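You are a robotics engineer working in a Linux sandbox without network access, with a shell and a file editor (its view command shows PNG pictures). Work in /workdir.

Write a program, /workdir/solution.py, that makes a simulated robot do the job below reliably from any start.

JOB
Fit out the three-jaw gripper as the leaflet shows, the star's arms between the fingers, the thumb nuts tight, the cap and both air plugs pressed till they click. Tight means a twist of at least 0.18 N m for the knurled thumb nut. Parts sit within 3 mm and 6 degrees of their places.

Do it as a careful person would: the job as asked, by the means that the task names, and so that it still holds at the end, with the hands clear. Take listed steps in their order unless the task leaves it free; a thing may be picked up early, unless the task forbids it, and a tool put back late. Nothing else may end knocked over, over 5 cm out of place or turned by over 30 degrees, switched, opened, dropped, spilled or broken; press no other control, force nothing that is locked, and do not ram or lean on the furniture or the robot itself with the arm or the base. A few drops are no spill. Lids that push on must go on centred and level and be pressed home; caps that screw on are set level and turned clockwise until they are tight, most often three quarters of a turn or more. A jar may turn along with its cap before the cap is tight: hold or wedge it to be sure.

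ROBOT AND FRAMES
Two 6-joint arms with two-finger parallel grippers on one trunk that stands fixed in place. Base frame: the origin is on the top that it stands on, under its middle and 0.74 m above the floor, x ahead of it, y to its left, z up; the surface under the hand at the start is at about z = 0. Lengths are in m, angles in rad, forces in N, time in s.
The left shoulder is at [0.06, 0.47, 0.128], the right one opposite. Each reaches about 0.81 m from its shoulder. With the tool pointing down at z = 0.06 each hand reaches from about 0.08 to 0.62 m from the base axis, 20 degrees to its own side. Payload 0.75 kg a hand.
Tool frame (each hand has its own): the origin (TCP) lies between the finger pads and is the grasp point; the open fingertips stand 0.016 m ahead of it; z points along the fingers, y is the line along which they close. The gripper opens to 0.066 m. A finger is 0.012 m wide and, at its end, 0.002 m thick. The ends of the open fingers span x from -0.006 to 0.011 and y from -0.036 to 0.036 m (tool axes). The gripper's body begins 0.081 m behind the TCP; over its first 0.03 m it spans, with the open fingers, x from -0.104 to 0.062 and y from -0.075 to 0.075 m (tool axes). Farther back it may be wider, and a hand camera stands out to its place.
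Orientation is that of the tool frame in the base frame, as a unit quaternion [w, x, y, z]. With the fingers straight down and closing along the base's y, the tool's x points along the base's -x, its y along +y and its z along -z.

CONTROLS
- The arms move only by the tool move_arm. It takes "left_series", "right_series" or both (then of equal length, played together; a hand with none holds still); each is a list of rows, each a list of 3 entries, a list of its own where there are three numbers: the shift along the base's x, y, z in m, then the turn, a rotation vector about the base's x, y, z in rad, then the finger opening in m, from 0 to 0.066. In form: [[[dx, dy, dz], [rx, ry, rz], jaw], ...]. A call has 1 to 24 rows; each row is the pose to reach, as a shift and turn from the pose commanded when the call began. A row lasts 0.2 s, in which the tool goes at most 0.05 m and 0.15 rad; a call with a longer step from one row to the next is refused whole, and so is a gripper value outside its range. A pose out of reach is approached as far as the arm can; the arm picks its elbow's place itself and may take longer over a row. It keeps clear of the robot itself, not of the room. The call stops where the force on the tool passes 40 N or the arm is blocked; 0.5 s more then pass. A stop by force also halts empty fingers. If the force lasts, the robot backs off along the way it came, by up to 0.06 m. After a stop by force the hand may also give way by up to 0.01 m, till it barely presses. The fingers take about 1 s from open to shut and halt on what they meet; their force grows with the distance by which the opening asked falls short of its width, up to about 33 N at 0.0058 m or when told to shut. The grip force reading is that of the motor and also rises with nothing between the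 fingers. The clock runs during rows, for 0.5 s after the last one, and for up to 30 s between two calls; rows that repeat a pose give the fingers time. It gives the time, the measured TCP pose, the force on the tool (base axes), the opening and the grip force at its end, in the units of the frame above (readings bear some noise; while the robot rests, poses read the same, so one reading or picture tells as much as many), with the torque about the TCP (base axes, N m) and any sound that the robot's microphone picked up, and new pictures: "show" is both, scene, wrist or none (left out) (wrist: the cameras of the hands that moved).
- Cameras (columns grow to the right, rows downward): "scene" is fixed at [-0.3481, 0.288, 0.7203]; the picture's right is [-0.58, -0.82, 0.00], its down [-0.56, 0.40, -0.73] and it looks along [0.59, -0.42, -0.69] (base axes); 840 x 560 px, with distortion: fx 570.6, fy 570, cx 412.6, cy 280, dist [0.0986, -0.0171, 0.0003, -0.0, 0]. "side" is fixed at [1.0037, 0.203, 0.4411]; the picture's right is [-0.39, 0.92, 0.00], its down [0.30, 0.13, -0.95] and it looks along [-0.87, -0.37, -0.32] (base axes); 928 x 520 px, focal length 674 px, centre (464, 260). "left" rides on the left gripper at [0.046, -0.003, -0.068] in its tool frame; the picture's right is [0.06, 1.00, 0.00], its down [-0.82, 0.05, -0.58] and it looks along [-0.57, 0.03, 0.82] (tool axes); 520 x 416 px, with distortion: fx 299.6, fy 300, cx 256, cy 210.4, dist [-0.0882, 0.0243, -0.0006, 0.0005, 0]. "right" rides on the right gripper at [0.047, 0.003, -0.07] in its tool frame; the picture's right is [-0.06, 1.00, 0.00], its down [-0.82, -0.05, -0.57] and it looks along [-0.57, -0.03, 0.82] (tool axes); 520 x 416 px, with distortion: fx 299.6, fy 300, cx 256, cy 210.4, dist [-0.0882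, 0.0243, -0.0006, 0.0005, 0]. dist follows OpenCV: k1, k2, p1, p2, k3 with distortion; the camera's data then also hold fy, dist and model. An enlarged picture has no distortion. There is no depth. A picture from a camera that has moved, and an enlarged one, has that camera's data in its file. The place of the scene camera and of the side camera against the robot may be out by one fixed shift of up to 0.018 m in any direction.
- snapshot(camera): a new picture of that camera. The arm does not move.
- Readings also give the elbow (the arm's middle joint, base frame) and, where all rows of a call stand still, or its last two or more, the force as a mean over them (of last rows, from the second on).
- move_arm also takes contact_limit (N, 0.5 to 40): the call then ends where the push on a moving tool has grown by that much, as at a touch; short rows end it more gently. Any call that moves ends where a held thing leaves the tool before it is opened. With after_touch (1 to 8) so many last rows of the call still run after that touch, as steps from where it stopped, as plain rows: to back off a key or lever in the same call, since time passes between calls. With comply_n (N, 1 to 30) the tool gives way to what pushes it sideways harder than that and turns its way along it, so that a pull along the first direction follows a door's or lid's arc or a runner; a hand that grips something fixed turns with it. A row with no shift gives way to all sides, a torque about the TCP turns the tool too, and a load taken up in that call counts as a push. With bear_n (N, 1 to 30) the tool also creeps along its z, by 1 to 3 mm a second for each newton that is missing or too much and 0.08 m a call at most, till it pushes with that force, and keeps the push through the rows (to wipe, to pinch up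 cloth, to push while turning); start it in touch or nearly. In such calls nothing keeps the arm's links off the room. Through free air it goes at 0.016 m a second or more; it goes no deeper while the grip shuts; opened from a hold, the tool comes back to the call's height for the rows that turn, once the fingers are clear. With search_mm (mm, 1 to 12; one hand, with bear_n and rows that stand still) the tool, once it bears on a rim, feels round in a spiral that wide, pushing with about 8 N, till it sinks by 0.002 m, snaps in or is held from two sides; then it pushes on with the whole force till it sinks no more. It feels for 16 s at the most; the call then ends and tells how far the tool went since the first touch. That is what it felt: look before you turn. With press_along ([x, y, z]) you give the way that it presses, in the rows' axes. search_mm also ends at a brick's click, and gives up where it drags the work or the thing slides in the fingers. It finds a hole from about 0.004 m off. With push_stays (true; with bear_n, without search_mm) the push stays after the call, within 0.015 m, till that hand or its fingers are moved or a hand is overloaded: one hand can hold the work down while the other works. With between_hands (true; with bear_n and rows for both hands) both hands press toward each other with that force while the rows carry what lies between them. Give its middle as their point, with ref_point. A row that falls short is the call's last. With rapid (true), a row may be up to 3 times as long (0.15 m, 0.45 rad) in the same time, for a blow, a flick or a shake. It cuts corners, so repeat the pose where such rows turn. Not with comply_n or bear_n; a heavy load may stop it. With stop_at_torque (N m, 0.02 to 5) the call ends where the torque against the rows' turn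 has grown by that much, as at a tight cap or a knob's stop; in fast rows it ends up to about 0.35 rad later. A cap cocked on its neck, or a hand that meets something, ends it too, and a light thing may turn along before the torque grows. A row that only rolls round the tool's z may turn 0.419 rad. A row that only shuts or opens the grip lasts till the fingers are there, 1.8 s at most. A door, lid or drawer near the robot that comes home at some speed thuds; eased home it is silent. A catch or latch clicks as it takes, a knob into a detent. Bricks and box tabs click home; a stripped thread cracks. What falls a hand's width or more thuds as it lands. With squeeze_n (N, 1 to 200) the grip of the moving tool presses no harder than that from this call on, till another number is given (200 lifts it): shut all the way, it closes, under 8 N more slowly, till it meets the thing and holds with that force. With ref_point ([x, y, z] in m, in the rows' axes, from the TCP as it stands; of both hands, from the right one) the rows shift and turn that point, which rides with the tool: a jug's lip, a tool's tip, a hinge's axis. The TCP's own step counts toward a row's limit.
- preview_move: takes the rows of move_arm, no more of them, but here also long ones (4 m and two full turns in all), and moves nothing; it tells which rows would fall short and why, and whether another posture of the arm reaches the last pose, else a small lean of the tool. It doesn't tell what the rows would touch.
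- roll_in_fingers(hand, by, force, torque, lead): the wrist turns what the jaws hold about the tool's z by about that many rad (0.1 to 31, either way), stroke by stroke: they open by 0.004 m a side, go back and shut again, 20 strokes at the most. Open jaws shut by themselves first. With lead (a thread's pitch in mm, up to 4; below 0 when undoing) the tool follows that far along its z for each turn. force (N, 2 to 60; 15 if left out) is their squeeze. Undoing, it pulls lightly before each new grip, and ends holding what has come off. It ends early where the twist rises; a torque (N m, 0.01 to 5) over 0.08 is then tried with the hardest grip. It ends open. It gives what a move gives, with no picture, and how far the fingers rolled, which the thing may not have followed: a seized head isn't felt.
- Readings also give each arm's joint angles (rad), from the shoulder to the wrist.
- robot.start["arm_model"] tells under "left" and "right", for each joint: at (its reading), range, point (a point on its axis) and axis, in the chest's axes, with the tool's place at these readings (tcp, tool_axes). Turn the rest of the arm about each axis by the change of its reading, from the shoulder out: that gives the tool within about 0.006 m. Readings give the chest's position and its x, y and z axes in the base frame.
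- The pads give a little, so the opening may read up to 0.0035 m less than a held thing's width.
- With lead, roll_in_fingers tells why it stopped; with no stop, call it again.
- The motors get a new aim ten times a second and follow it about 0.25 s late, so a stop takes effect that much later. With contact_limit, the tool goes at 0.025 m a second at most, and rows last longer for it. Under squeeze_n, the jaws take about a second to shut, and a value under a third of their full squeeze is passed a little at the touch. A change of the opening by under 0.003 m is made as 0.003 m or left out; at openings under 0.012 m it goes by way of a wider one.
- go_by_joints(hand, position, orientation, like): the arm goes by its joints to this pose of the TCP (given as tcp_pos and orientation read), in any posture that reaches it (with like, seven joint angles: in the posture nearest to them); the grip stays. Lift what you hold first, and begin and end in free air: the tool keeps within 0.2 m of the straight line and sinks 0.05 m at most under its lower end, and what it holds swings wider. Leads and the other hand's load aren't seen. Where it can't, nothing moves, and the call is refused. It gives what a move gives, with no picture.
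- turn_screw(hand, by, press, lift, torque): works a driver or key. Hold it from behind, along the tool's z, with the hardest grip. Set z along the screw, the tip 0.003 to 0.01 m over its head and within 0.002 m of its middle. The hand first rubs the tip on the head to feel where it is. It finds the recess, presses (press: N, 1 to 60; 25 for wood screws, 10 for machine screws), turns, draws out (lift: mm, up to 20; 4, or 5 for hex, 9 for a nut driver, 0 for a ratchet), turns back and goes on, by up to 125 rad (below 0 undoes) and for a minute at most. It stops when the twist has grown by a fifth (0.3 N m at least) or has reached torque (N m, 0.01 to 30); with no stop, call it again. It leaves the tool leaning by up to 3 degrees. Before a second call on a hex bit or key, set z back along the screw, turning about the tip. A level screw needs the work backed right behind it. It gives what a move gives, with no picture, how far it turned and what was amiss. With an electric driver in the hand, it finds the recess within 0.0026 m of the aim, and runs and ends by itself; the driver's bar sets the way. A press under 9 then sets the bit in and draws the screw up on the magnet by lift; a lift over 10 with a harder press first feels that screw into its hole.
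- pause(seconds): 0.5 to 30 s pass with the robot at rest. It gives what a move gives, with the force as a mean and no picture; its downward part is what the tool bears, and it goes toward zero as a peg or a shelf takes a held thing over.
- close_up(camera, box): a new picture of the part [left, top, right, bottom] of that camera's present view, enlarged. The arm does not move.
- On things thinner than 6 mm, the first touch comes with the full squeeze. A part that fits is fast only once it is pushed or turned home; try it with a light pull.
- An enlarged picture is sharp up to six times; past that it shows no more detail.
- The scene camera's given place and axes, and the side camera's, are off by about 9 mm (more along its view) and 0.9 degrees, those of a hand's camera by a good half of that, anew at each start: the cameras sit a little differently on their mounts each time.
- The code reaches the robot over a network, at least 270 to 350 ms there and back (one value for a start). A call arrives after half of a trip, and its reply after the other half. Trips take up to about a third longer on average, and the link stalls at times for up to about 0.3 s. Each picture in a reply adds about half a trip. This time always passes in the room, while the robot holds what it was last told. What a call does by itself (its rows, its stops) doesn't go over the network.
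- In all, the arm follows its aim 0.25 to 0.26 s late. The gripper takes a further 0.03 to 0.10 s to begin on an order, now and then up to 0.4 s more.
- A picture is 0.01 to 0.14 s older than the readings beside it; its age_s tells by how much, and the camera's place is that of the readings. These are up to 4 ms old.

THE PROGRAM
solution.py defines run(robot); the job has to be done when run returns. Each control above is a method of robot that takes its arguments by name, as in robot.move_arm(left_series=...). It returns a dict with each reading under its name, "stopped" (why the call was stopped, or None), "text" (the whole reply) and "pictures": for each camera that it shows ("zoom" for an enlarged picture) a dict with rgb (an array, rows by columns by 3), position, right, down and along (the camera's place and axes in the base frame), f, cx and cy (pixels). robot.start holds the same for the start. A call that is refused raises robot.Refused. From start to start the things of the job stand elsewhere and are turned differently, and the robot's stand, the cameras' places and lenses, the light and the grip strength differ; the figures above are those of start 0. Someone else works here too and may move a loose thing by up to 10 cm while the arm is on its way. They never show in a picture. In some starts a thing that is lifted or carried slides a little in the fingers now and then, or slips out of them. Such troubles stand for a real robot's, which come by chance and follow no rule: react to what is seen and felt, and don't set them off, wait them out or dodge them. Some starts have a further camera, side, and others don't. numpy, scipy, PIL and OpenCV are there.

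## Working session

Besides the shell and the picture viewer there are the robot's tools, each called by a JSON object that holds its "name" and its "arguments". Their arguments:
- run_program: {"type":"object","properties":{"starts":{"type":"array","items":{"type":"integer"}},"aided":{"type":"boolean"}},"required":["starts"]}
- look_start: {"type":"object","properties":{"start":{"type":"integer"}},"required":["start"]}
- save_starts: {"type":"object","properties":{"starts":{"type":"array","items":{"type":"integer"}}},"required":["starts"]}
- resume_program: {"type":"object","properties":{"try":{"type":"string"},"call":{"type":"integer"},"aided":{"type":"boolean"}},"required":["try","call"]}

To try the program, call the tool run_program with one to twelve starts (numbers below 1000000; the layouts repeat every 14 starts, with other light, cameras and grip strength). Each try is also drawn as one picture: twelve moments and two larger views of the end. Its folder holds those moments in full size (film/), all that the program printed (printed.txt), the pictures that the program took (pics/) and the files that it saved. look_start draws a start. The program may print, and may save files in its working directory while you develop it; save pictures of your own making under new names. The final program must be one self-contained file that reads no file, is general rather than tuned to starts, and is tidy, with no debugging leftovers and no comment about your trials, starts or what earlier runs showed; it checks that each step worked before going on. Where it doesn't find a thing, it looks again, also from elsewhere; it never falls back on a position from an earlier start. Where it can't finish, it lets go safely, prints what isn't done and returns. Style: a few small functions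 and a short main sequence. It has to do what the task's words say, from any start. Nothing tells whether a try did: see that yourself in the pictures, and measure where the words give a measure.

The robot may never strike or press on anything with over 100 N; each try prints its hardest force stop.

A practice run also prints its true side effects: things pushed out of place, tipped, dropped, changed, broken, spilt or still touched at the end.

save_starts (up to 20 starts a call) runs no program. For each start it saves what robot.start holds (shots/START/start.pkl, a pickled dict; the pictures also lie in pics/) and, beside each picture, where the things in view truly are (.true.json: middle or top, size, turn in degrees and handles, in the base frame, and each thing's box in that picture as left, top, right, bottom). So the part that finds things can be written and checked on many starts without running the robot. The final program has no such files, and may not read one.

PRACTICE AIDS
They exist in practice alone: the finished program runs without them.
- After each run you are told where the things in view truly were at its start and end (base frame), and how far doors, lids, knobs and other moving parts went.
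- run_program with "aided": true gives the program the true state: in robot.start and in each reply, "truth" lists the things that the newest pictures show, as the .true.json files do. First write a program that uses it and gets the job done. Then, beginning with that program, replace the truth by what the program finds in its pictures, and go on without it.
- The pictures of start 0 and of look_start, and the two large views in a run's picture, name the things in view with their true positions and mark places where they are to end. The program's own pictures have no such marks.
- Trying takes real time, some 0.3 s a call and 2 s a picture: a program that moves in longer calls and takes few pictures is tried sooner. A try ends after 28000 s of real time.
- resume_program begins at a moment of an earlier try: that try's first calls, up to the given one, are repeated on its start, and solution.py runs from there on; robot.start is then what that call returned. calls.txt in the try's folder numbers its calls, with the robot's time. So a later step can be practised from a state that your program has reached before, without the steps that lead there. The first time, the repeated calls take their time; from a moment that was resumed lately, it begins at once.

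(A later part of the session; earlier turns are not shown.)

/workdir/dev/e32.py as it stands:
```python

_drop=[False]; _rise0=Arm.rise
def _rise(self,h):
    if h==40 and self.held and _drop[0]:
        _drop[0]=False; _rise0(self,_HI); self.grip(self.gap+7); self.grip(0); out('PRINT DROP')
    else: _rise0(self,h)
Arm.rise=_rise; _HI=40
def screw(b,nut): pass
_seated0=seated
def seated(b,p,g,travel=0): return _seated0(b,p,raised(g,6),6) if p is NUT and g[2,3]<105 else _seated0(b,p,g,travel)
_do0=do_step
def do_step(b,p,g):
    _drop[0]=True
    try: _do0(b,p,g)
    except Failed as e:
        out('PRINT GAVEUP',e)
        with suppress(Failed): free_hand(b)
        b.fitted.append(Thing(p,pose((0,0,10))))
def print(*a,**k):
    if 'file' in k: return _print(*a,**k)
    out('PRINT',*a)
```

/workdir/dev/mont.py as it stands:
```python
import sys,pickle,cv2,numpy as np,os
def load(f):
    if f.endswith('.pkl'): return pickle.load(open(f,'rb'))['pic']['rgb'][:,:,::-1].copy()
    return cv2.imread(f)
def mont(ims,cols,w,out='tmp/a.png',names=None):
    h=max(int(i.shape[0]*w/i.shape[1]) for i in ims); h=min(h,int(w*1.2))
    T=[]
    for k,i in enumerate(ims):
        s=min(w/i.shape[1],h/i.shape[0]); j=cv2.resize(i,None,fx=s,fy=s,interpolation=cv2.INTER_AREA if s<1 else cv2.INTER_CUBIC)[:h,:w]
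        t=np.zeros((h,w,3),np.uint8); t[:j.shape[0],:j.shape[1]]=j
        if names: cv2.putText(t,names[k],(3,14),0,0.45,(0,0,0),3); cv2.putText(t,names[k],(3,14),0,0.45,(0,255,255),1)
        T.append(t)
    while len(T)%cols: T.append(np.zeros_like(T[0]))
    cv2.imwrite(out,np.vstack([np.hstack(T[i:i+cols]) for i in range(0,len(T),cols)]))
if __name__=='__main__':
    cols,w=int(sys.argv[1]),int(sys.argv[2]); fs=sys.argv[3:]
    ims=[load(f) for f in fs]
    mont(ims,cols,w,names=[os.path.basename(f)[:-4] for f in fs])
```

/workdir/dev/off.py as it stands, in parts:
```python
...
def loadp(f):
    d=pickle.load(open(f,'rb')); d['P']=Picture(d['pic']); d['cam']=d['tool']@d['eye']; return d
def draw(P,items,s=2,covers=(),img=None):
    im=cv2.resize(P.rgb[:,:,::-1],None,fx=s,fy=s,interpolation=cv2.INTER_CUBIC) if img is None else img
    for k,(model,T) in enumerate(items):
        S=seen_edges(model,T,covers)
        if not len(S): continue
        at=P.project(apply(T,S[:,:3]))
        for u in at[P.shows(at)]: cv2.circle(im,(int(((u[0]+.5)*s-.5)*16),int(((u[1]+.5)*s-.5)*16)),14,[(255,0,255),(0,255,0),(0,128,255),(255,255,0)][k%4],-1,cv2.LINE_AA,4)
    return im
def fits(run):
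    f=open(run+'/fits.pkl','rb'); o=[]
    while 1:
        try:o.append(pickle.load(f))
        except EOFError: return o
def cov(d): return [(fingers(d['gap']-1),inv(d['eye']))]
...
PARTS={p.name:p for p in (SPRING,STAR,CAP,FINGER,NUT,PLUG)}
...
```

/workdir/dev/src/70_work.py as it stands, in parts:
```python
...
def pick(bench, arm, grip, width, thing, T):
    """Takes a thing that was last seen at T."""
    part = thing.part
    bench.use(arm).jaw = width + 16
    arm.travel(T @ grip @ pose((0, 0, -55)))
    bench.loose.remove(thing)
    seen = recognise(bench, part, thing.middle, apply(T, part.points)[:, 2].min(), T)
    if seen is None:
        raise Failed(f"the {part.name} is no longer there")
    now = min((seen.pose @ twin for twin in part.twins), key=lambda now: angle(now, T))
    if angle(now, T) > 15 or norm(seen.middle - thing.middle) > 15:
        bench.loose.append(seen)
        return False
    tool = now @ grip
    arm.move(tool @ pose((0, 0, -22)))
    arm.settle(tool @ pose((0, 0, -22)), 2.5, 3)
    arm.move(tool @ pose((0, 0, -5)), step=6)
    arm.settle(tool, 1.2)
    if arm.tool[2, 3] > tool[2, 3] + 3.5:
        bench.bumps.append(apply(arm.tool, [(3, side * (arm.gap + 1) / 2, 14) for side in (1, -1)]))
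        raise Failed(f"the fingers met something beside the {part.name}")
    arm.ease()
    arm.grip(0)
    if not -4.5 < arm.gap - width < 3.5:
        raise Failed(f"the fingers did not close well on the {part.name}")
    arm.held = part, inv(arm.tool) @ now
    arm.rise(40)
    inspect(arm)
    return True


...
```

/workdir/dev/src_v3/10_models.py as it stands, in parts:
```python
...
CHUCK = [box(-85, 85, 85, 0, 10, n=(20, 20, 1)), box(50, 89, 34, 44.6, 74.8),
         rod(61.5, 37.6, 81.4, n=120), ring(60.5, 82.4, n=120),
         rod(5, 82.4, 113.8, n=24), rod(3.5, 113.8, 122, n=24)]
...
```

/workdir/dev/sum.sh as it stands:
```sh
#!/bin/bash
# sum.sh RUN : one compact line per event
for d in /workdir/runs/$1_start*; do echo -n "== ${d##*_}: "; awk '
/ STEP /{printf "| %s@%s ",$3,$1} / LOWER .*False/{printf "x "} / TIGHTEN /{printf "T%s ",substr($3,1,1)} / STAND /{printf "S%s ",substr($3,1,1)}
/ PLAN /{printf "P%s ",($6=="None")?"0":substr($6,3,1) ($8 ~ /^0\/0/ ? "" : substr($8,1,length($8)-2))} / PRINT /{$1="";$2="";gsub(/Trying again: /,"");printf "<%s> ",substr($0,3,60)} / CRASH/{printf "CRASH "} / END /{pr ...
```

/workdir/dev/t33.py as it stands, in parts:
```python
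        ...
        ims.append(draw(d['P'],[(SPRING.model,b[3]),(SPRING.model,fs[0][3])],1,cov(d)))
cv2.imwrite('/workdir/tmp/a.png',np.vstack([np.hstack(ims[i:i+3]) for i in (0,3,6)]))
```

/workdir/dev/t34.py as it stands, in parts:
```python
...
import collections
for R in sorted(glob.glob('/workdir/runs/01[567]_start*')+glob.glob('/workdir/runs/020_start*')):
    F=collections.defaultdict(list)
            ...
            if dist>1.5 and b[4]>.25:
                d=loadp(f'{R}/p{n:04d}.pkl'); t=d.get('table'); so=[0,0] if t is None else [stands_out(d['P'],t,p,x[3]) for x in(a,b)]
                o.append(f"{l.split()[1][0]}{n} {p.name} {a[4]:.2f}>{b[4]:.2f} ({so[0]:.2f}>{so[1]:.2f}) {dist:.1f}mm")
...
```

{"name": "run_program", "arguments": {"starts": [38,28,29,30,31,32,34,39]}}

```text
start 38: the program ran to its end; ended at 3488 s after 1619 calls; force stops 1, the hardest at 43 N; side effects: none; picture: runs/021_start38/film.png
truly, at the start (base frame, m): green spring middle [-0.003, 0.105, 0.009], turned -102.0 degrees; pusher star middle [0.014, -0.301, 0.006], turned -24.0 degrees; gripper finger middle [0.21, -0.186, 0.015], turned -155.0 degrees; gripper finger middle [0.158, -0.276, 0.015], turned -180.0 degrees; gripper finger middle [0.247, -0.359, 0.015], turned -132.0 degrees; red cap middle [0.204, 0.129, 0.019], turned -176.0 degrees; knurled thumb nut middle [0.152, 0.071, 0.027], turned -176.0 degrees; knurled thumb nut middle [0.13, 0.131, 0.027], turned 160.0 degrees; knurled thumb nut middle [0.145, 0.18, 0.027], turned -176.0 degrees; blue air plug middle [0.067, 0.132, 0.027], turned 171.0 degrees; blue air plug middle [0.074, 0.181, 0.027], turned 171.0 degrees; parts board middle [0.176, 0.127, 0.01], turned 94.0 degrees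; plug holder middle [0.07, 0.157, 0.013], turned 81.0 degrees
truly, at the end (base frame, m): green spring middle [0.134, -0.059, 0.092], turned -180.0 degrees; pusher star middle [0.131, -0.067, 0.107], turned -30.0 degrees; gripper finger middle [0.163, -0.108, 0.106], turned -60.0 degrees; gripper finger middle [0.079, -0.06, 0.106], turned -180.0 degrees; gripper finger middle [0.163, -0.012, 0.106], turned 60.0 degrees; red cap middle [0.135, -0.06, 0.121], turned -132.0 degrees; knurled thumb nut middle [0.148, 0.04, 0.018], turned 157.0 degrees; knurled thumb nut middle [0.169, 0.0, 0.124], turned 136.0 degrees; knurled thumb nut middle [0.066, -0.06, 0.124], turned 165.0 degrees; blue air plug middle [0.1, 0.145, 0.008], turned 164.0 degrees; blue air plug middle [0.211, -0.08, 0.076], turned -175.0 degrees; parts board middle [0.176, 0.128, 0.01], turned 94.0 degrees; plug holder middle [0.073, 0.17, 0.013], turned 81.0 degrees

start 28: the program ran to its end; ended at 2747 s after 1304 calls; force stops 0; side effects: none; picture: runs/021_start28/film.png
truly, at the start (base frame, m): green spring middle [0.323, -0.043, 0.009], turned 29.0 degrees; pusher star middle [-0.08, -0.138, 0.006], turned 93.0 degrees; gripper finger middle [0.239, -0.225, 0.015], turned 115.0 degrees; gripper finger middle [0.067, -0.192, 0.015], turned 172.0 degrees; gripper finger middle [0.015, -0.294, 0.015], turned 179.0 degrees; red cap middle [0.405, 0.039, 0.019], turned 114.0 degrees; knurled thumb nut middle [0.332, 0.067, 0.027], turned 114.0 degrees; knurled thumb nut middle [0.382, 0.09, 0.027], turned 114.0 degrees; knurled thumb nut middle [0.432, 0.113, 0.027], turned 114.0 degrees; blue air plug middle [0.095, 0.187, 0.027], turned 136.0 degrees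; blue air plug middle [0.129, 0.223, 0.027], turned 136.0 degrees; parts board middle [0.394, 0.065, 0.01], turned 24.0 degrees; plug holder middle [0.112, 0.205, 0.013], turned 46.0 degrees; leaflet middle [-0.122, 0.173, 0.133], turned 44.0 degrees
truly, at the end (base frame, m): green spring middle [0.159, -0.034, 0.092], turned 81.0 degrees; pusher star middle [0.165, -0.038, 0.107], turned 45.0 degrees; gripper finger middle [0.145, -0.086, 0.106], turned -105.0 degrees; gripper finger middle [0.12, 0.007, 0.106], turned 135.0 degrees; gripper finger middle [0.213, -0.018, 0.106], turned 15.0 degrees; red cap middle [0.159, -0.032, 0.121], turned 137.0 degrees; knurled thumb nut middle [0.11, 0.017, 0.124], turned 89.0 degrees; knurled thumb nut middle [0.226, -0.014, 0.124], turned 88.0 degrees; knurled thumb nut middle [0.141, -0.098, 0.124], turned 135.0 degrees; blue air plug middle [0.041, 0.145, 0.008], turned 134.0 degrees; blue air plug middle [0.199, -0.1, 0.076], turned -148.0 degrees; plug holder middle [0.109, 0.209, 0.013], turned 45.0 degrees; parts board middle [0.389, 0.069, 0.01], turned 23.0 degrees

start 29: the program ran to its end; ended at 2578 s after 1294 calls; force stops 0; side effects: none; picture: runs/021_start29/film.png
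truly, at the start (base frame, m): green spring middle [0.26, 0.273, 0.009], turned 1.0 degrees; pusher star middle [-0.094, -0.088, 0.006], turned 104.0 degrees; gripper finger middle [0.218, -0.185, 0.015], turned 139.0 degrees; gripper finger middle [0.06, -0.207, 0.015], turned -30.0 degrees; gripper finger middle [0.114, -0.306, 0.015], turned 169.0 degrees; red cap middle [0.426, -0.002, 0.019], turned 32.0 degrees; knurled thumb nut middle [0.347, 0.05, 0.027], turned 98.0 degrees; knurled thumb nut middle [0.401, 0.057, 0.027], turned 98.0 degrees; knurled thumb nut middle [0.456, 0.065, 0.027], turned 98.0 degrees; blue air plug middle [0.107, 0.136, 0.027], turned 163.0 degrees; blue air plug middle [0.122, 0.184, 0.027], turned 163.0 degrees; parts board middle [0.405, 0.03, 0.01], turned 8.0 degrees; plug holder middle [0.115, 0.16, 0.013], turned 73.0 degrees; leaflet middle [-0.123, 0.167, 0.133], turned 46.0 degrees
truly, at the end (base frame, m): green spring middle [0.159, -0.033, 0.092], turned -147.0 degrees; pusher star middle [0.162, -0.023, 0.107], turned 164.0 degrees; gripper finger middle [0.213, -0.017, 0.106], turned 15.0 degrees; gripper finger middle [0.12, 0.007, 0.106], turned 135.0 degrees; gripper finger middle [0.145, -0.086, 0.106], turned -105.0 degrees; red cap middle [0.159, -0.032, 0.121], turned 4.0 degrees; knurled thumb nut middle [0.11, 0.017, 0.124], turned -13.0 degrees; knurled thumb nut middle [0.226, -0.014, 0.124], turned 58.0 degrees; knurled thumb nut middle [0.141, -0.098, 0.124], turned 119.0 degrees; blue air plug middle [0.179, 0.106, 0.017], turned -39.0 degrees; blue air plug middle [0.199, -0.1, 0.076], turned -151.0 degrees; plug holder middle [0.113, 0.159, 0.013], turned 75.0 degrees; parts board middle [0.403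, 0.031, 0.01], turned 8.0 degrees

start 30: the program ran to its end; ended at 1408 s after 777 calls; force stops 0; side effects: none; picture: runs/021_start30/film.png
truly, at the start (base frame, m): green spring middle [0.116, -0.118, 0.009], turned 45.0 degrees; pusher star middle [0.059, -0.266, 0.006], turned 95.0 degrees; gripper finger middle [0.221, -0.188, 0.015], turned -163.0 degrees; gripper finger middle [0.29, -0.123, 0.015], turned -175.0 degrees; gripper finger middle [0.231, -0.317, 0.015], turned 172.0 degrees; red cap middle [0.217, 0.206, 0.019], turned 59.0 degrees; knurled thumb nut middle [0.148, 0.161, 0.027], turned 155.0 degrees; knurled thumb nut middle [0.172, 0.211, 0.027], turned 155.0 degrees; knurled thumb nut middle [0.195, 0.26, 0.027], turned 155.0 degrees; blue air plug middle [0.019, 0.179, 0.027], turned 171.0 degrees; blue air plug middle [0.027, 0.229, 0.027], turned 171.0 degrees; parts board middle [0.197, 0.199, 0.01], turned 65.0 degrees; plug holder middle [0.023, 0.204, 0.013], turned 81.0 degrees
truly, at the end (base frame, m): green spring middle [0.136, -0.012, 0.092], turned 28.0 degrees; pusher star middle [0.144, -0.01, 0.107], turned 90.0 degrees; gripper finger middle [0.163, 0.038, 0.106], turned 60.0 degrees; gripper finger middle [0.079, -0.01, 0.106], turned 180.0 degrees; gripper finger middle [0.163, -0.058, 0.106], turned -60.0 degrees; red cap middle [0.135, -0.01, 0.121], turned 35.0 degrees; knurled thumb nut middle [0.066, -0.01, 0.124], turned 165.0 degrees; knurled thumb nut middle [0.169, -0.07, 0.124], turned 60.0 degrees; knurled thumb nut middle [0.169, 0.05, 0.124], turned 129.0 degrees; blue air plug middle [0.211, 0.01, 0.076], turned -89.0 degrees; blue air plug middle [0.211, -0.03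, 0.076], turned -99.0 degrees; parts board middle [0.196, 0.201, 0.01], turned 64.0 degrees; plug holder middle [0.024, 0.206, 0.013], turned 81.0 degrees

start 31: the program ran to its end; ended at 1955 s after 1146 calls; force stops 0; side effects: none; picture: runs/021_start31/film.png
truly, at the start (base frame, m): green spring middle [0.071, 0.285, 0.009], turned -165.0 degrees; pusher star middle [0.013, -0.252, 0.006], turned 123.0 degrees; gripper finger middle [0.056, -0.143, 0.015], turned -176.0 degrees; gripper finger middle [0.186, -0.203, 0.015], turned -167.0 degrees; gripper finger middle [0.196, -0.33, 0.015], turned -162.0 degrees; red cap middle [0.299, 0.15, 0.019], turned -171.0 degrees; knurled thumb nut middle [0.256, 0.114, 0.027], turned 174.0 degrees; knurled thumb nut middle [0.262, 0.169, 0.027], turned 174.0 degrees; knurled thumb nut middle [0.269, 0.224, 0.027], turned 174.0 degrees; blue air plug middle [0.166, 0.234, 0.027], turned -157.0 degrees; blue air plug middle [0.147, 0.28, 0.027], turned -157.0 degrees; parts board middle [0.29, 0.166, 0.01], turned 84.0 degrees; plug holder middle [0.157, 0.257, 0.013], turned 113.0 degrees
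truly, at the end (base frame, m): green spring middle [0.135, -0.008, 0.092], turned -162.0 degrees; pusher star middle [0.144, -0.01, 0.107], turned 91.0 degrees; gripper finger middle [0.163, 0.038, 0.106], turned 60.0 degrees; gripper finger middle [0.08, -0.01, 0.106], turned -180.0 degrees; gripper finger middle [0.163, -0.058, 0.106], turned -60.0 degrees; red cap middle [0.135, -0.01, 0.121], turned 153.0 degrees; knurled thumb nut middle [0.169, 0.05, 0.124], turned 178.0 degrees; knurled thumb nut middle [0.169, -0.07, 0.124], turned 150.0 degrees; knurled thumb nut middle [0.066, -0.01, 0.124], turned -166.0 degrees; blue air plug middle [0.227, 0.235, 0.008], turned 12.0 degrees; blue air plug middle [0.211, -0.03, 0.076], turned -94.0 degrees; plug holder middle [0.155, 0.259, 0.013], turned 113.0 degrees; parts board middle [0.283, 0.178, 0.01], turned 81.0 degrees

start 32: the program ran to its end; ended at 1444 s after 810 calls; force stops 0; side effects: none; picture: runs/021_start32/film.png
truly, at the start (base frame, m): green spring middle [0.327, 0.326, 0.013], turned -147.0 degrees; pusher star middle [0.101, -0.13, 0.006], turned 66.0 degrees; gripper finger middle [0.278, -0.057, 0.015], turned -160.0 degrees; gripper finger middle [0.221, -0.121, 0.015], turned 54.0 degrees; gripper finger middle [0.273, -0.265, 0.015], turned -169.0 degrees; red cap middle [0.306, 0.23, 0.019], turned -170.0 degrees; knurled thumb nut middle [0.261, 0.166, 0.027], turned -170.0 degrees; knurled thumb nut middle [0.251, 0.22, 0.027], turned -170.0 degrees; knurled thumb nut middle [0.242, 0.275, 0.027], turned -170.0 degrees; blue air plug middle [0.018, 0.261, 0.027], turned 166.0 degrees; blue air plug middle [0.03, 0.309, 0.027], turned 166.0 degrees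; parts board middle [0.279, 0.225, 0.01], turned 100.0 degrees; plug holder middle [0.024, 0.285, 0.013], turned 76.0 degrees
truly, at the end (base frame, m): green spring middle [0.135, 0.042, 0.092], turned -11.0 degrees; pusher star middle [0.144, 0.04, 0.107], turned 91.0 degrees; gripper finger middle [0.163, 0.088, 0.106], turned 60.0 degrees; gripper finger middle [0.163, -0.008, 0.106], turned -60.0 degrees; gripper finger middle [0.079, 0.04, 0.106], turned -180.0 degrees; red cap middle [0.135, 0.04, 0.121], turned 164.0 degrees; knurled thumb nut middle [0.169, 0.1, 0.124], turned 165.0 degrees; knurled thumb nut middle [0.169, -0.02, 0.124], turned 15.0 degrees; knurled thumb nut middle [0.066, 0.04, 0.124], turned -179.0 degrees; blue air plug middle [0.211, 0.06, 0.076], turned -131.0 degrees; blue air plug middle [0.211, 0.02, 0.076], turned -83.0 degrees; parts board middle [0.278, 0.226, 0.01], turned 100.0 degrees; plug holder middle [0.024, 0.285, 0.013], turned 76.0 degrees

start 34: the program ran to its end; ended at 1546 s after 864 calls; force stops 0; side effects: none; picture: runs/021_start34/film.png
truly, at the start (base frame, m): green spring middle [0.054, 0.13, 0.009], turned 72.0 degrees; pusher star middle [-0.001, -0.152, 0.006], turned 92.0 degrees; gripper finger middle [0.206, -0.155, 0.015], turned -179.0 degrees; gripper finger middle [0.237, -0.209, 0.015], turned -162.0 degrees; gripper finger middle [0.22, -0.312, 0.015], turned 162.0 degrees; red cap middle [0.325, 0.132, 0.019], turned -156.0 degrees; knurled thumb nut middle [0.287, 0.034, 0.027], turned -47.0 degrees; knurled thumb nut middle [0.274, 0.109, 0.027], turned -156.0 degrees; knurled thumb nut middle [0.251, 0.159, 0.027], turned -156.0 degrees; blue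 air plug middle [0.144, 0.238, 0.027], turned 173.0 degrees; blue air plug middle [0.151, 0.288, 0.027], turned 173.0 degrees; parts board middle [0.299, 0.121, 0.01], turned 114.0 degrees; plug holder middle [0.147, 0.263, 0.013], turned 83.0 degrees
truly, at the end (base frame, m): green spring middle [0.136, -0.009, 0.092], turned 46.0 degrees; pusher star middle [0.144, -0.01, 0.107], turned 91.0 degrees; gripper finger middle [0.163, 0.038, 0.106], turned 60.0 degrees; gripper finger middle [0.079, -0.01, 0.106], turned -180.0 degrees; gripper finger middle [0.163, -0.059, 0.106], turned -60.0 degrees; red cap middle [0.135, -0.01, 0.121], turned -91.0 degrees; knurled thumb nut middle [0.066, -0.01, 0.124], turned -68.0 degrees; knurled thumb nut middle [0.169, -0.07, 0.124], turned 60.0 degrees; knurled thumb nut middle [0.169, 0.05, 0.124], turned 165.0 degrees; blue air plug middle [0.211, 0.01, 0.076], turned -131.0 degrees; blue air plug middle [0.211, -0.03, 0.076], turned -121.0 degrees; plug holder middle [0.148, 0.267, 0.013], turned 83.0 degrees; parts board middle [0.298, 0.124, 0.01], turned 114.0 degrees

start 39: the program ran to its end; ended at 3138 s after 1472 calls; force stops 0; side effects: none; picture: runs/021_start39/film.png
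truly, at the start (base frame, m): green spring middle [0.219, 0.246, 0.021], turned -16.0 degrees; pusher star middle [0.026, -0.221, 0.006], turned 108.0 degrees; gripper finger middle [0.251, -0.156, 0.015], turned 161.0 degrees; gripper finger middle [0.297, -0.221, 0.015], turned -152.0 degrees; gripper finger middle [0.213, -0.302, 0.015], turned -179.0 degrees; red cap middle [0.21, 0.196, 0.019], turned -170.0 degrees; knurled thumb nut middle [0.165, 0.132, 0.027], turned -170.0 degrees; knurled thumb nut middle [0.155, 0.186, 0.027], turned -170.0 degrees; knurled thumb nut middle [0.145, 0.24, 0.027], turned -170.0 degrees; blue air plug middle [0.005, 0.163, 0.027], turned -178.0 degrees; blue air plug middle [0.004, 0.213, 0.027], turned -178.0 degrees; parts board middle [0.183, 0.191, 0.01], turned 100.0 degrees; plug holder middle [0.004, 0.188, 0.013], turned 92.0 degrees
truly, at the end (base frame, m): green spring middle [0.136, -0.012, 0.092], turned 132.0 degrees; pusher star middle [0.144, -0.01, 0.107], turned 91.0 degrees; gripper finger middle [0.163, -0.058, 0.106], turned -60.0 degrees; gripper finger middle [0.163, 0.038, 0.106], turned 60.0 degrees; gripper finger middle [0.08, -0.01, 0.106], turned 180.0 degrees; red cap middle [0.135, -0.01, 0.121], turned -180.0 degrees; knurled thumb nut middle [0.107, 0.087, 0.016], turned -23.0 degrees; knurled thumb nut middle [0.066, -0.01, 0.124], turned -149.0 degrees; knurled thumb nut middle [0.17, 0.05, 0.124], turned 166.0 degrees; blue air plug middle [0.082, 0.175, 0.017], turned -8.0 degrees; blue air plug middle [0.211, -0.03, 0.076], turned -119.0 degrees; parts board middle [0.182, 0.191, 0.01], turned 101.0 degrees; plug holder middle [0.004, 0.188, 0.013], turned 92.0 degrees
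```

```bash
cd /workdir
dev/sum.sh 021 | sed 's/<DROP> <the [a-z]* slipped out.>/D/g; s/the fingers did not close well on the/badclose/g; s/the fingers met something beside the/met/g; s/ is no longer there/ gone/g' | cut -c1-1100
```

```text
== start28: | spring@35 Pr D Pr | star@156 Pr10/10 D Pr <the right arm fell short.> Pr | cap@236 Pl D Pl | finger@310 Pr <the finger gone.> Pr10/10 D Pr | finger@379 Pr D Pr | finger@446 Pr D Pr | nut@513 Pl10/10 D Pl10/10 | nut@560 Pl D Pl x | nut@650 Pl34/40 D Pl34/40 <the nut gone.> <no nut was found.> <no nut was found.> <no nut was found.> <no nut was found.> Pl36/40 | plug@1058 Pl10/10 D Pl10/10 | plug@1122 Pl10/10 D P0 Pl40/50 <the plug gone.> P0 Pl40/50 <the plug gone.> P0 Pl40/50 <the plug gone.> P0 Pl40/50 <the plug gone.> P0 Pl40/50 <the plug gone.> P0 Pl40/50 <the plug gone.> P0 Pl40/50 <the plug gone.> P0 Pl40/50 <the plug gone.> P0 Pl40/50 <GAVEUP the plug could not be fitted> END 1304 3225
== start29: | spring@35 Pl D Pl27/30 Pl38/40 | star@157 Pr10/10 D <the right arm fell short.> Pr10/10 <the star gone.> Pr | cap@297 Pl10/10 <met cap.> Pl10/10 D Pl10/10 | finger@393 Pr D Pr10/10 | finger@448 Pr D Pr <the right arm stopped in row 7 (right hand): the held thing > Pr <the right arm stopped in row 7 (right hand): the held thing > Pr | finger@555 Pr D Pr | nut@629 Pl10/10 D Pl10/10 | nut@696 Pl10/10 D Pr42/50 x | nut@796 Pl42/40 D P0 P0 Pl40/50 Pr52/40 x x | plug@966 Pl10/10 D Pl10/10 | plug@1035 Pr10/10 <badclose plug.> Pl10/10 <badclose plug.> Pl10/10 <badclose plug.> Pr10/10 <badclose plug.> Pr10/10 <badclose plug.> Pl10/10 <badclose plug.> Pl10/10 <badclose plug.> Pl10/10 <badclose plug.> Pl10/10 <badclose plug.> Pl10/10 <GAVEUP the plug could not be fitted> END 1294 3089
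== start30: | spring@36 Pr16/10 D Pr | star@138 Pr D Pr | cap@208 Pl D Pl | finger@266 Pr10/10 D Pr10/10 | finger@326 Pr D Pr | finger@385 Pr D Pr | nut@450 Pl D Pl | nut@501 Pl D Pl x | nut@586 Pl34/40 D Pl34/40 | plug@641 Pl D Pl | plug@704 Pl D Pl END 777 1643
== start31: | spring@35 Pl D Pl | star@146 Pr10/10 D Pr | cap@214 Pl D Pl | finger@278 Pr10/10 D Pr | finger@348 Pr D Pr | finger@412 Pr D P0 Pr40/50 Pr10/10 | nut@522 Pl D Pl | nut@571 Pl D Pl x | nut@658 Pl10/10 D Pl10/10 | plug@721 Pl D Pl x | plug@816 Pl40/50 D P0 P0 P0 Pl40/50 <met plug.> P0 P0 P0 Pl40/50 <met plug.> P0 P0 P0 Pl40/50 <met plug.> P0 P0 P0 Pl40/50 <met plug.> P0 P0 P0 Pl40/50 <met plug.> P0 P0 P0 Pl40/50 <met plug.> P0 P0 P0 Pl40/50 <met plug.> P0 P0 P0 Pl40/50 <met plug.> P0 P0 P0 Pl40/50 <GAVEUP the plug could not be fitted> END 1146 2305
== start32: | spring@33 Pl20/20 D Pl | star@137 Pr D Pr | cap@209 Pl D Pl | finger@265 Pr10/10 D Pl | finger@336 Pr D Pr | finger@405 Pr D Pr x | nut@497 Pl D Pl | nut@547 Pl D Pl | nut@603 Pl24/50 D Pl24/50 | plug@668 Pl D Pl | plug@736 Pl40/50 D Pl40/50 END 810 1640
== start34: | spring@35 Pl D Pl | star@151 Pr10/10 D Pr | cap@257 Pl D Pl | finger@322 Pr10/10 D Pr10/10 | finger@381 Pr D Pr | finger@441 Pr D Pr | nut@498 Pl D Pl | nut@548 Pl D Pl10/10 | nut@609 Pl50/40 D Pl50/40 x | plug@718 Pl D Pl | plug@791 Pl D Pl END 864 1790
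== start38: | spring@36 Pl10/10 D Pl10/10 <the spring gone.> Pl10/10 | star@178 Pr D Pr x | cap@322 Pl D Pl | finger@388 Pr D Pr x | finger@468 Pr30/30 D Pr | finger@533 Pr30/30 D Pr | nut@592 Pl D Pl | nut@642 Pr D P0 P0 Pl40/50 Pr39/50 | nut@744 <no nut was found.> <no nut was found.> <no nut was found.> <no nut was found.> <no nut was found.> <no nut was found.> Pl40/50 <the nut gone.> <no nut was found.> <no nut was found.> <GAVEUP the nut could not be fitted> | plug@1364 Pl10/10 D Pl10/10 | plug@1438 Pl D P0 P0 Pr20/20 <the plug gone.> Pl40/50 <the plug gone.> Pl40/50 <the plug gone.> P0 P0 Pl10/10 <the plug gone.> Pl40/50 <the plug gone.> Pl40/50 <the plug gone.> Pl40/50 <the plug gone.> Pl40/50 <the left arm stopped in row 5 (left hand): the force on the > <GAVEUP the plug could not be fitted> END 1619 4051
== start39: | spring@36 Pl D Pl <the left arm cannot reach [ 0. -6. 180.].> Pr | star@172 Pr D Pr | cap@230 Pl D Pl | finger@290 Pr10/10 D Pr10/10 | finger@347 Pr10/10 D Pr | finger@410 Pr D Pr | nut@483 Pl D Pl | nut@533 Pl D Pl | nut@597 Pr9/0 <the nut gone.> <no nut was found.> <no nut was found.> <no nut was found.> <no nut was found.> <no nut was found.> <no nut was found.> <no nut was found.> <no nut was found.> <GAVEUP the nut could not be fitted> | plug@1206 Pl D Pl | plug@1281 Pl <badclose plug.> Pl <badclose plug.> Pl <badclose plug.> Pl <badclose plug.> Pl <badclose plug.> Pl <badclose plug.> Pl <badclose plug.> Pl <badclose plug.> Pl <badclose plug.> Pl <GAVEUP the plug could not be fitted> END 1472 3640
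```

```bash
cd /workdir/dev; cat > v.py <<'E'
"""v.py RUN:n,n ... : best fit of these pictures -> tmp/a.png"""
from off import *
ims=[]
for a in sys.argv[1:]:
    R,ns=a.split(':'); R='/workdir/runs/'+R.replace('_','_start'); F=fits(R)
    for n in map(int,ns.split(',')):
        d=loadp(f'{R}/p{n:04d}.pkl'); fs=[f for f in F if f[0]==n and f[1] in list(PARTS)+['chuck']]
        it=[]
        if fs:
            b=max(fs,key=lambda f:f[4]); it=[(PARTS[b[1]].model if b[1] in PARTS else CHUCK,b[3])]
        im=draw(d['P'],it,1,cov(d)); cv2.putText(im,a.split(':')[0]+' %d'%n+(' %s %.2f'%(b[1],b[4]) if fs else ''),(5,20),0,.6,(0,0,255),2); ims.append(im)
while len(ims)%3: ims.append(ims[0]*0)
cv2.imwrite('/workdir/tmp/a.png',np.vstack([np.hstack(ims[i:i+3]) for i in range(0,len(ims),3)]))
E
cd ..; g(){ awk -v a=$2 -v b=$3 '$1>=a&&$1<=b' runs/021_start$1/out.txt | grep -E "RECOG (${4})|PLAN|PRINT" | sed -E 's/ +/ /g; s/array//g' | cut -c1-190 | head -${5:-8}; echo; }; g 28 1135 1200 plug 9; g 29 980 1060 plug; g 31 825 900 plug 12; g 39 1215 1300 plug; g 38 1450 1520 plug 12
```

```text
1137 PRINT DROP
1137 PRINT Trying again: the plug slipped out.
1148 RECOG plug [-212. 47. 18.] [-209.4 23.9 8. ] lean 90 yaw -90 [0.07, 0.06, 0.11, 0.05, 0.44, 0.35, 0.44, 0.42, 0.34] 
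1148 PLAN plug cpu 0 None
1150 PLAN plug cpu 0 ('left', 'tilt 40/50', 'from', '[-209.4 23.9 8. ] lean 90 yaw 90', 'to', '[ 7.3 130.2 0. ] lean 0 yaw 100')
1154 RECOG plug [-209. 46. 6.] None [0.08, 0.07, 0.07, 0.07, 0.36, 0.36, 0.31, 0.38, 0.38, 0.36] 
1154 PRINT Trying again: the plug is no longer there.
1166 RECOG plug [-211. 46. 18.] [-209. 23.5 8. ] lean 90 yaw -90 [0.06, 0.06, 0.11, 0.06, 0.46, 0.35, 0.45, 0.44, 0.35] 
1166 PLAN plug cpu 0 None

983 PRINT DROP
983 PRINT Trying again: the plug slipped out.
992 PLAN plug cpu 3 ('left', 'tilt 10/10', 'from', '[-180.8 128.5 10.9] lean 0 yaw -90', 'to', '[ 76. -20. 58.8] lean 0 yaw -45')
995 RECOG plug [-179. 129. 33.] [-178. 125.7 10.9] lean 0 yaw -90 [0.53, 0.54, 0.55, 0.54, 0.42, 0.42, 0.17, 0.43, 0.43, 0.54] (([ 2.8, -2.8, -0.1]), ([-0., 0., -0.]))
1039 RECOG plug [-82. 118. 18.] [-86.6 120.2 0. ] lean 0 yaw 2 [0.47, 0.47, 0.49, 0.48, 0.48, 0.49, 0.15, 0.52, 0.52] 
1042 PLAN plug cpu 3 ('right', 'tilt 10/10', 'from', '[-86.6 120.2 0. ] lean 0 yaw 122', 'to', '[76. 20. 58.8] lean 0 yaw 45')
1046 RECOG plug [-85. 120. 22.] [-76.2 110.8 0. ] lean 0 yaw 122 [0.46, 0.46, 0.46, 0.47, 0.49, 0.48, 0.08, 0.48, 0.48, 0.46] (([10.4, -9.4, -0. ]), ([ 0. , 0. , -0.1]))
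1058 PRINT Trying again: the fingers did not close well on the plug.

825 RECOG plug [ 93. 271. 6.] [115.9 280.8 8.4] lean 90 yaw -153 [0.2, 0.2, 0.16, 0.15, 0.51, 0.51, 0.39, 0.58, 0.58, 0.51] (([3.1, 0.6, 0.4]), ([ 0. , -0. , 0.4]))
834 PRINT DROP
834 PRINT Trying again: the plug slipped out.
846 RECOG plug [ 89. 249. 18.] [ 98.8 229. 8. ] lean 90 yaw 104 [0.13, 0.1, 0.12, 0.13, 0.56, 0.56, 0.56, 0.55, 0.56] 
846 PLAN plug cpu 0 None
846 PLAN plug cpu 0 None
858 PLAN plug cpu 2 None
860 PLAN plug cpu 1 ('left', 'tilt 40/50', 'from', '[ 98.8 229. 8. ] lean 90 yaw -76', 'to', '[214.7 10.2 34. ] lean 180 yaw 80')
862 RECOG plug [ 92. 250. 6.] [ 99.1 228.9 8.9] lean 90 yaw -73 [0.13, 0.13, 0.19, 0.2, 0.52, 0.52, 0.54, 0.55, 0.56, 0.52] (([ 0.2, -0. , 0.9]), ([ 0. , 0. , -0.1]))
865 PRINT Trying again: the fingers met something beside the plug.
877 RECOG plug [ 89. 249. 18.] [ 98.5 229.3 8. ] lean 90 yaw 104 [0.12, 0.12, 0.15, 0.13, 0.57, 0.57, 0.57, 0.56, 0.56] 
877 PLAN plug cpu 0 None

1219 PRINT DROP
1219 PRINT Trying again: the plug slipped out.
1228 PLAN plug cpu 3 ('left', 'tilt 0/0', 'from', '[-133. 225. 9.9] lean 0 yaw -105', 'to', '[ 76. -20. 58.8] lean 0 yaw -45')
1231 RECOG plug [-131. 225. 32.] [-132.7 224. 10.6] lean 0 yaw -105 [0.61, 0.59, 0.59, 0.6, 0.44, 0.45, 0.1, 0.43, 0.42, 0.61] (([ 0.3, -1. , 0.7]), ([-0., 0., 0.]))
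1285 RECOG plug [-37. 186. 18.] [-36.2 188. 0. ] lean 0 yaw 7 [0.51, 0.49, 0.54, 0.55, 0.48, 0.47, 0.05, 0.53, 0.53] 
1287 PLAN plug cpu 3 ('left', 'tilt 0/0', 'from', '[-36.2 188. 0. ] lean 0 yaw -83', 'to', '[76. 20. 58.8] lean 0 yaw -0')
1289 RECOG plug [-34. 188. 22.] [-36.2 187.2 0. ] lean 0 yaw -83 [0.49, 0.49, 0.49, 0.5, 0.44, 0.45, 0.14, 0.46, 0.51, 0.49] (([-0. , -0.7, 0. ]), ([-0., 0., -0.]))
1293 PRINT Trying again: the fingers did not close well on the plug.

1455 PRINT DROP
1455 PRINT Trying again: the plug slipped out.
1466 RECOG plug [-36. 205. 18.] None [0.09, 0.1, 0.11, 0.08, 0.39, 0.4, 0.4, 0.41, 0.4] 
1469 RECOG plug [-33. 205. 18.] [-44.5 171.9 8. ] lean 90 yaw -110 [0.08, 0.1, 0.13, 0.15, 0.4, 0.4, 0.4, 0.41, 0.39] 
1469 PLAN plug cpu 0 None
1469 PLAN plug cpu 0 None
1472 PLAN plug cpu 2 ('right', 'tilt 20/20', 'from', '[-44.5 171.9 8. ] lean 90 yaw -110', 'to', '[199.9 40.8 8. ] lean 90 yaw 60')
1476 RECOG plug [-37. 193. 6.] None [0.15, 0.16, 0.22, 0.22, 0.53, 0.53, 0.15, 0.54, 0.52, 0.42] 
1476 PRINT Trying again: the plug is no longer there.
1494 RECOG plug [-36. 206. 18.] [-28.7 220.5 8.1] lean 90 yaw -105 [0.13, 0.11, 0.06, 0.13, 0.4, 0.4, 0.4, 0.42, 0.42] 
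1496 PLAN plug cpu 0 ('left', 'tilt 40/50', 'from', '[-28.7 220.5 8.1] lean 90 yaw 75', 'to', '[76. 20. 58.8] lean 0 yaw 45')
1499 RECOG plug [-36. 200. 6.] None [0.09, 0.1, 0.12, 0.09, 0.23, 0.23, 0.23, 0.27, 0.32, 0.23] 
```

```bash
cd /workdir/dev; python3 v.py 021_28:1148,1154 021_29:1039,1046 021_31:862 021_39:1289 021_38:1469,1476,1499
```

```text
(no output)
```

View /workdir/tmp/a.png

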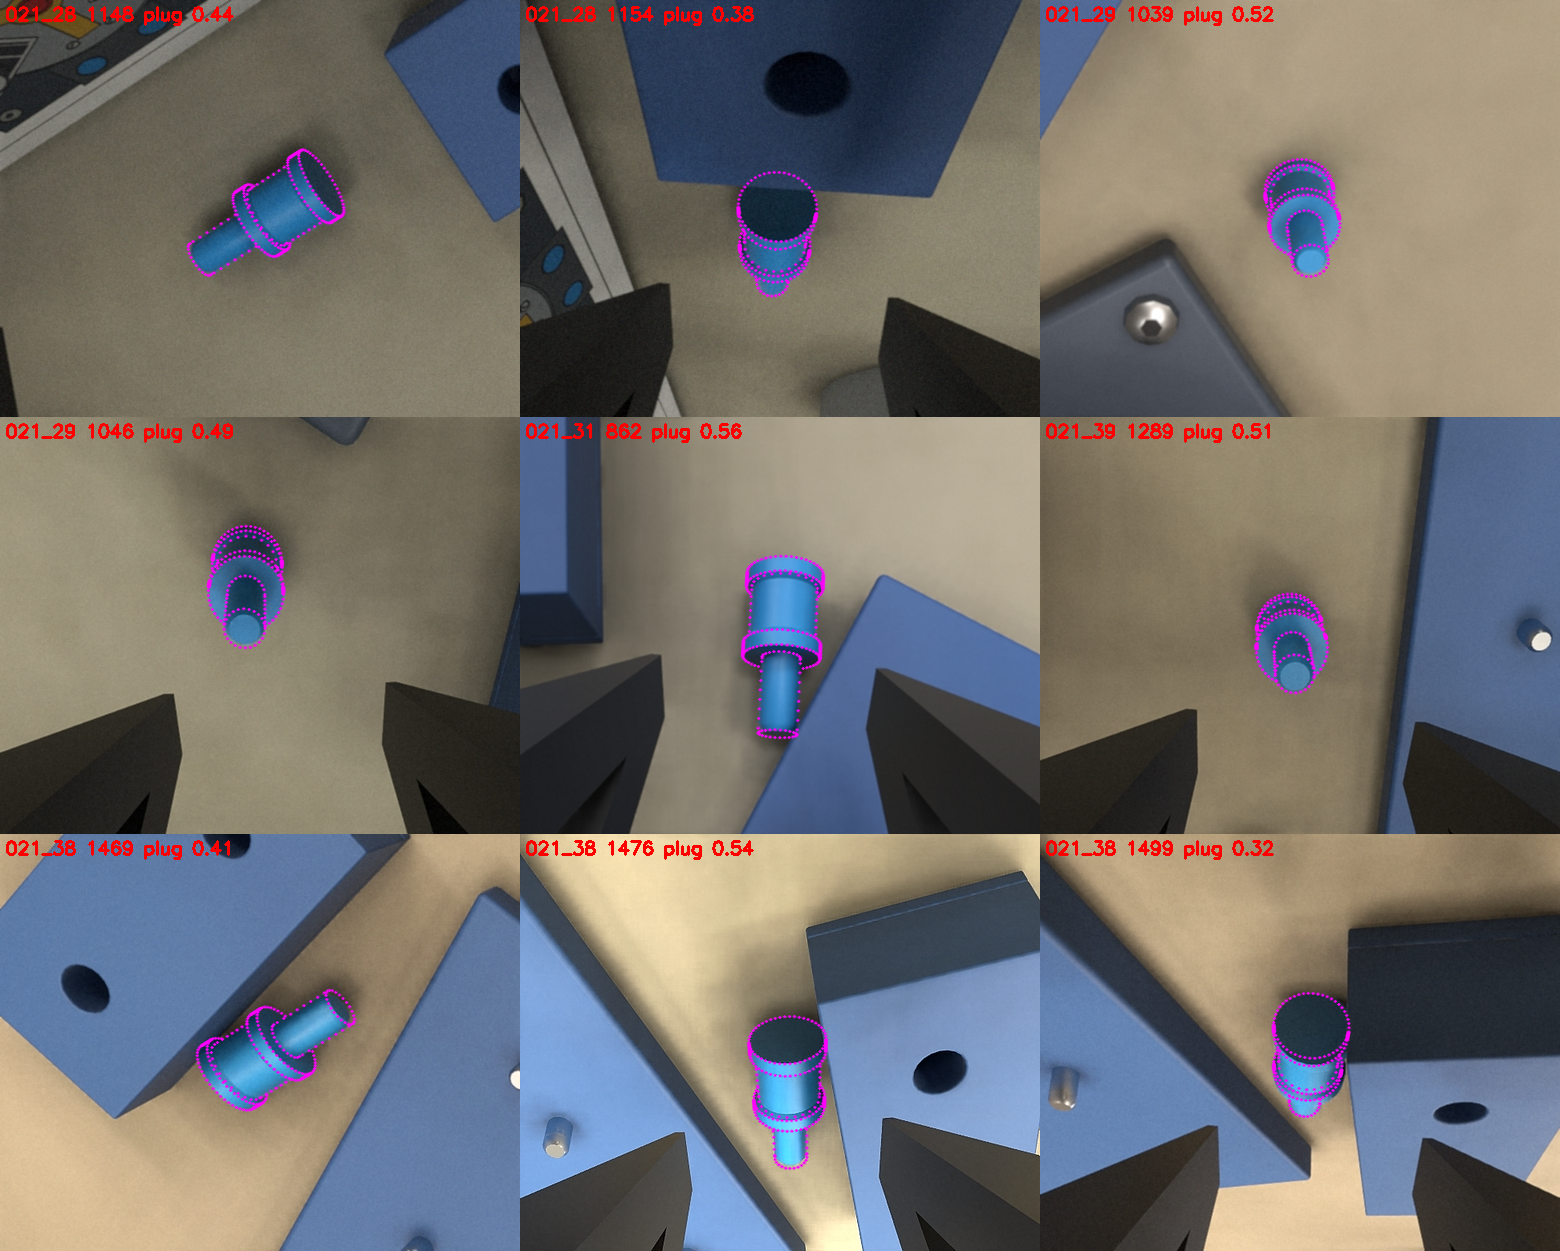

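```bash
cd /workdir; L(){ awk -v a=$2 -v b=$3 '$1>=a&&$1<=b' runs/021_start$1/out.txt | sed -E 's/ +/ /g; s/array//g; s/\[ /[/g; s/ \]/]/g' | cut -c1-${4:-170}; echo; }; for s in 28 29; do n=$(grep -m1 "fell short" runs/021_start$s/out.txt | cut -d' ' -f1); L $s $((n-3)) $n 260; done; n=$(grep -m1 "cannot reach" runs/021_start39/out.txt | cut -d' ' -f1); L 39 $((n-4)) $n;  n=$(grep -m1 "left the tool" runs/021_start29/out.txt | cut -d' ' -f1); L 29 $((n-6)) $n; n=$(grep -m1 "force on the" runs/021_start38/out.txt | cut -d' ' -f1); L 38 $((n-6)) $n
```

```text
189 . r 1 t392 [-137.9 -248.2 18.] [-0.1 0.1] F [0.4 -1.5 4.5] tz-0.01 w-10 gap 13.0 
190 . r 7 t394 [-135.6 -249.6 51.9] [0.7 -0.6] F [0. -1.6 -6.8] tz-0.04 w-10 gap 13.0 
191 inspect 0.74 [29.9 0.5 16.9] [0.3 0.8 -1.] [-1. 1.7 -0.2]
192 . r 24 t398 [-91.3 -214.2 189.3] [-0. -0.7] F [-3.4 10.8 1.9] tz-0.01 w-10 gap 13.0 right hand out of reach, approached as far as the arm can: row 13 (row 13: the arm would meet the robot's body; short by 0.006 m and 0.017 rad)
192 PRINT Trying again: the right arm fell short.

204 . r 1 t442 [-174.9 -226.4 58.8] [-10. 0.4] F [-0.9 3.1 -5.5] tz-0.03 w-18 gap 0.0 
204 PRINT DROP
204 PRINT Trying again: the star slipped out.
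205 . r 1 t444 [-175.6 -226.8 59.3] [-10.1 0.3] F [0.2 -0.6 -4.2] tz0.03 w-18 gap 18.1 
206 . r 8 t446 [-177.5 -226. 116.4] [-11.4 0.8] F [0.9 -0.1 -5.8] tz-0.02 w-17 gap 18.1 
207 . r 24 t449 [-149.7 -219.6 216.2] [-10.7 1.] F [-4.5 10.4 3.5] tz0.01 w-12 gap 65.9 right hand out of reach, approached as far as the arm can: row 10 (row 10: the arm would meet the robot's body; short by 0.009 m and 0.035 rad)
207 PRINT Trying again: the right arm fell short.

102 . l 3 t252 [83.8 247.7 33.5] [-0.3 0.3] F [-0.5 -1.4 3.5] tz0.03 w-7 gap 34.6 
103 . l 1 t254 [83.7 248. 29.5] [-0.1 0.] F [-0.4 -1.3 4.6] tz0.00 w-7 gap 34.6 
104 . l 1 t255 [83.3 248.3 28.9] [-0. 0.1] F [-2.5 0.8 6.4] tz0.00 w-7 gap 17.9 
105 . l 7 t257 [84.9 248.2 67.6] [-0. 0.] F [0.2 -0.1 -6.] tz-0.05 w-7 gap 17.9 
106 inspect 0.42 [-3.6 -0.4 20.] [-6.7 -0.9 -1.1] [0.6 -26.2 0.1]
106 PRINT Trying again: the left arm cannot reach [0. -6. 180.].

477 . r 15 t993 [59.6 -197.4 77.2] [-0.1 0.1] F [-1. 0.1 5.5] tz0.04 w125 gap 38.1 
478 RECOG finger [45. -202. 15.] [67.1 -192.4 0.] lean 0 yaw 15 [0.73, 0.73, 0.74, 0.75, 0.75, 0.37, 0.35, 0.33, 0.63, 0.59, 0.73] (([-0.9, 3.8, 0.]), ([0. , -0. , -0.1])
479 . r 3 t997 [59.4 -196.7 40.6] [0.1 -0.] F [0.3 0.4 5.1] tz0.01 w125 gap 38.1 
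480 . r 3 t999 [58. -193.1 23.3] [0. -0.1] F [-0.8 1.1 5.] tz0.05 w124 gap 38.1 
481 . r 1 t1000 [59.6 -194.5 20.1] [-0. 0.] F [-0.5 1.5 4.5] tz0.05 w124 gap 38.1 
482 . r 1 t1001 [59.8 -194.8 19.8] [-0.1 0.] F [0.8 -0.4 10.1] tz0.01 w125 gap 21.6 
483 . r 7 t1004 [60.1 -195.2 57.1] [0.4 -0.1] F [-0.9 0.9 0.1] tz0.02 w125 gap 0.0 stopped in row 7 (right hand): the held thing left the tool; the comma 
483 PRINT Trying again: the right arm stopped in row 7 (right hand): the held thing left the tool; the commanded pose is now the measured one.

1608 PLAN plug cpu 0 ('left', 'tilt 40/50', 'from', '[-29.4 219.3 9.5] lean 90 yaw 70', 'to', '[76. 20. 58.8] lean 0 yaw 45')
1609 . l 24 t3453 [-43.4 200.9 188.2] [5.4 19.8] F [0.7 1. 2.3] tz0.03 w-74 gap 30.7 
1610 . l 18 t3457 [-51. 161.3 58.7] [12. 35.4] F [1.5 11.4 -0.8] tz-0.06 w-157 gap 30.7 
1611 RECOG plug [-37. 198. 8.] [-30.6 221.3 8.] lean 89 yaw 175 [0.06, 0.05, 0.1, 0.1, 0.24, 0.25, 0.19, 0.5, 0.52, 0.24] (([-1.2, 2. , -1.5]), ([-57.9, -166.8, 1.3]))
1612 . l 3 t3460 [-46.8 171.5 43.4] [9.6 34.1] F [-2.5 -16. 16.5] tz0.17 w-156 gap 30.7 
1613 . l 5 t3462 [-44.4 180.1 44.2] [9.3 33.4] F [1.2 8.8 0.6] tz-0.06 w-156 gap 30.7 stopped in row 5 (left hand): the force on the tool passed its limit a 
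1613 PRINT Trying again: the left arm stopped in row 5 (left hand): the force on the tool passed its limit at 43 N (the readings are from after the stop); the commanded p
```

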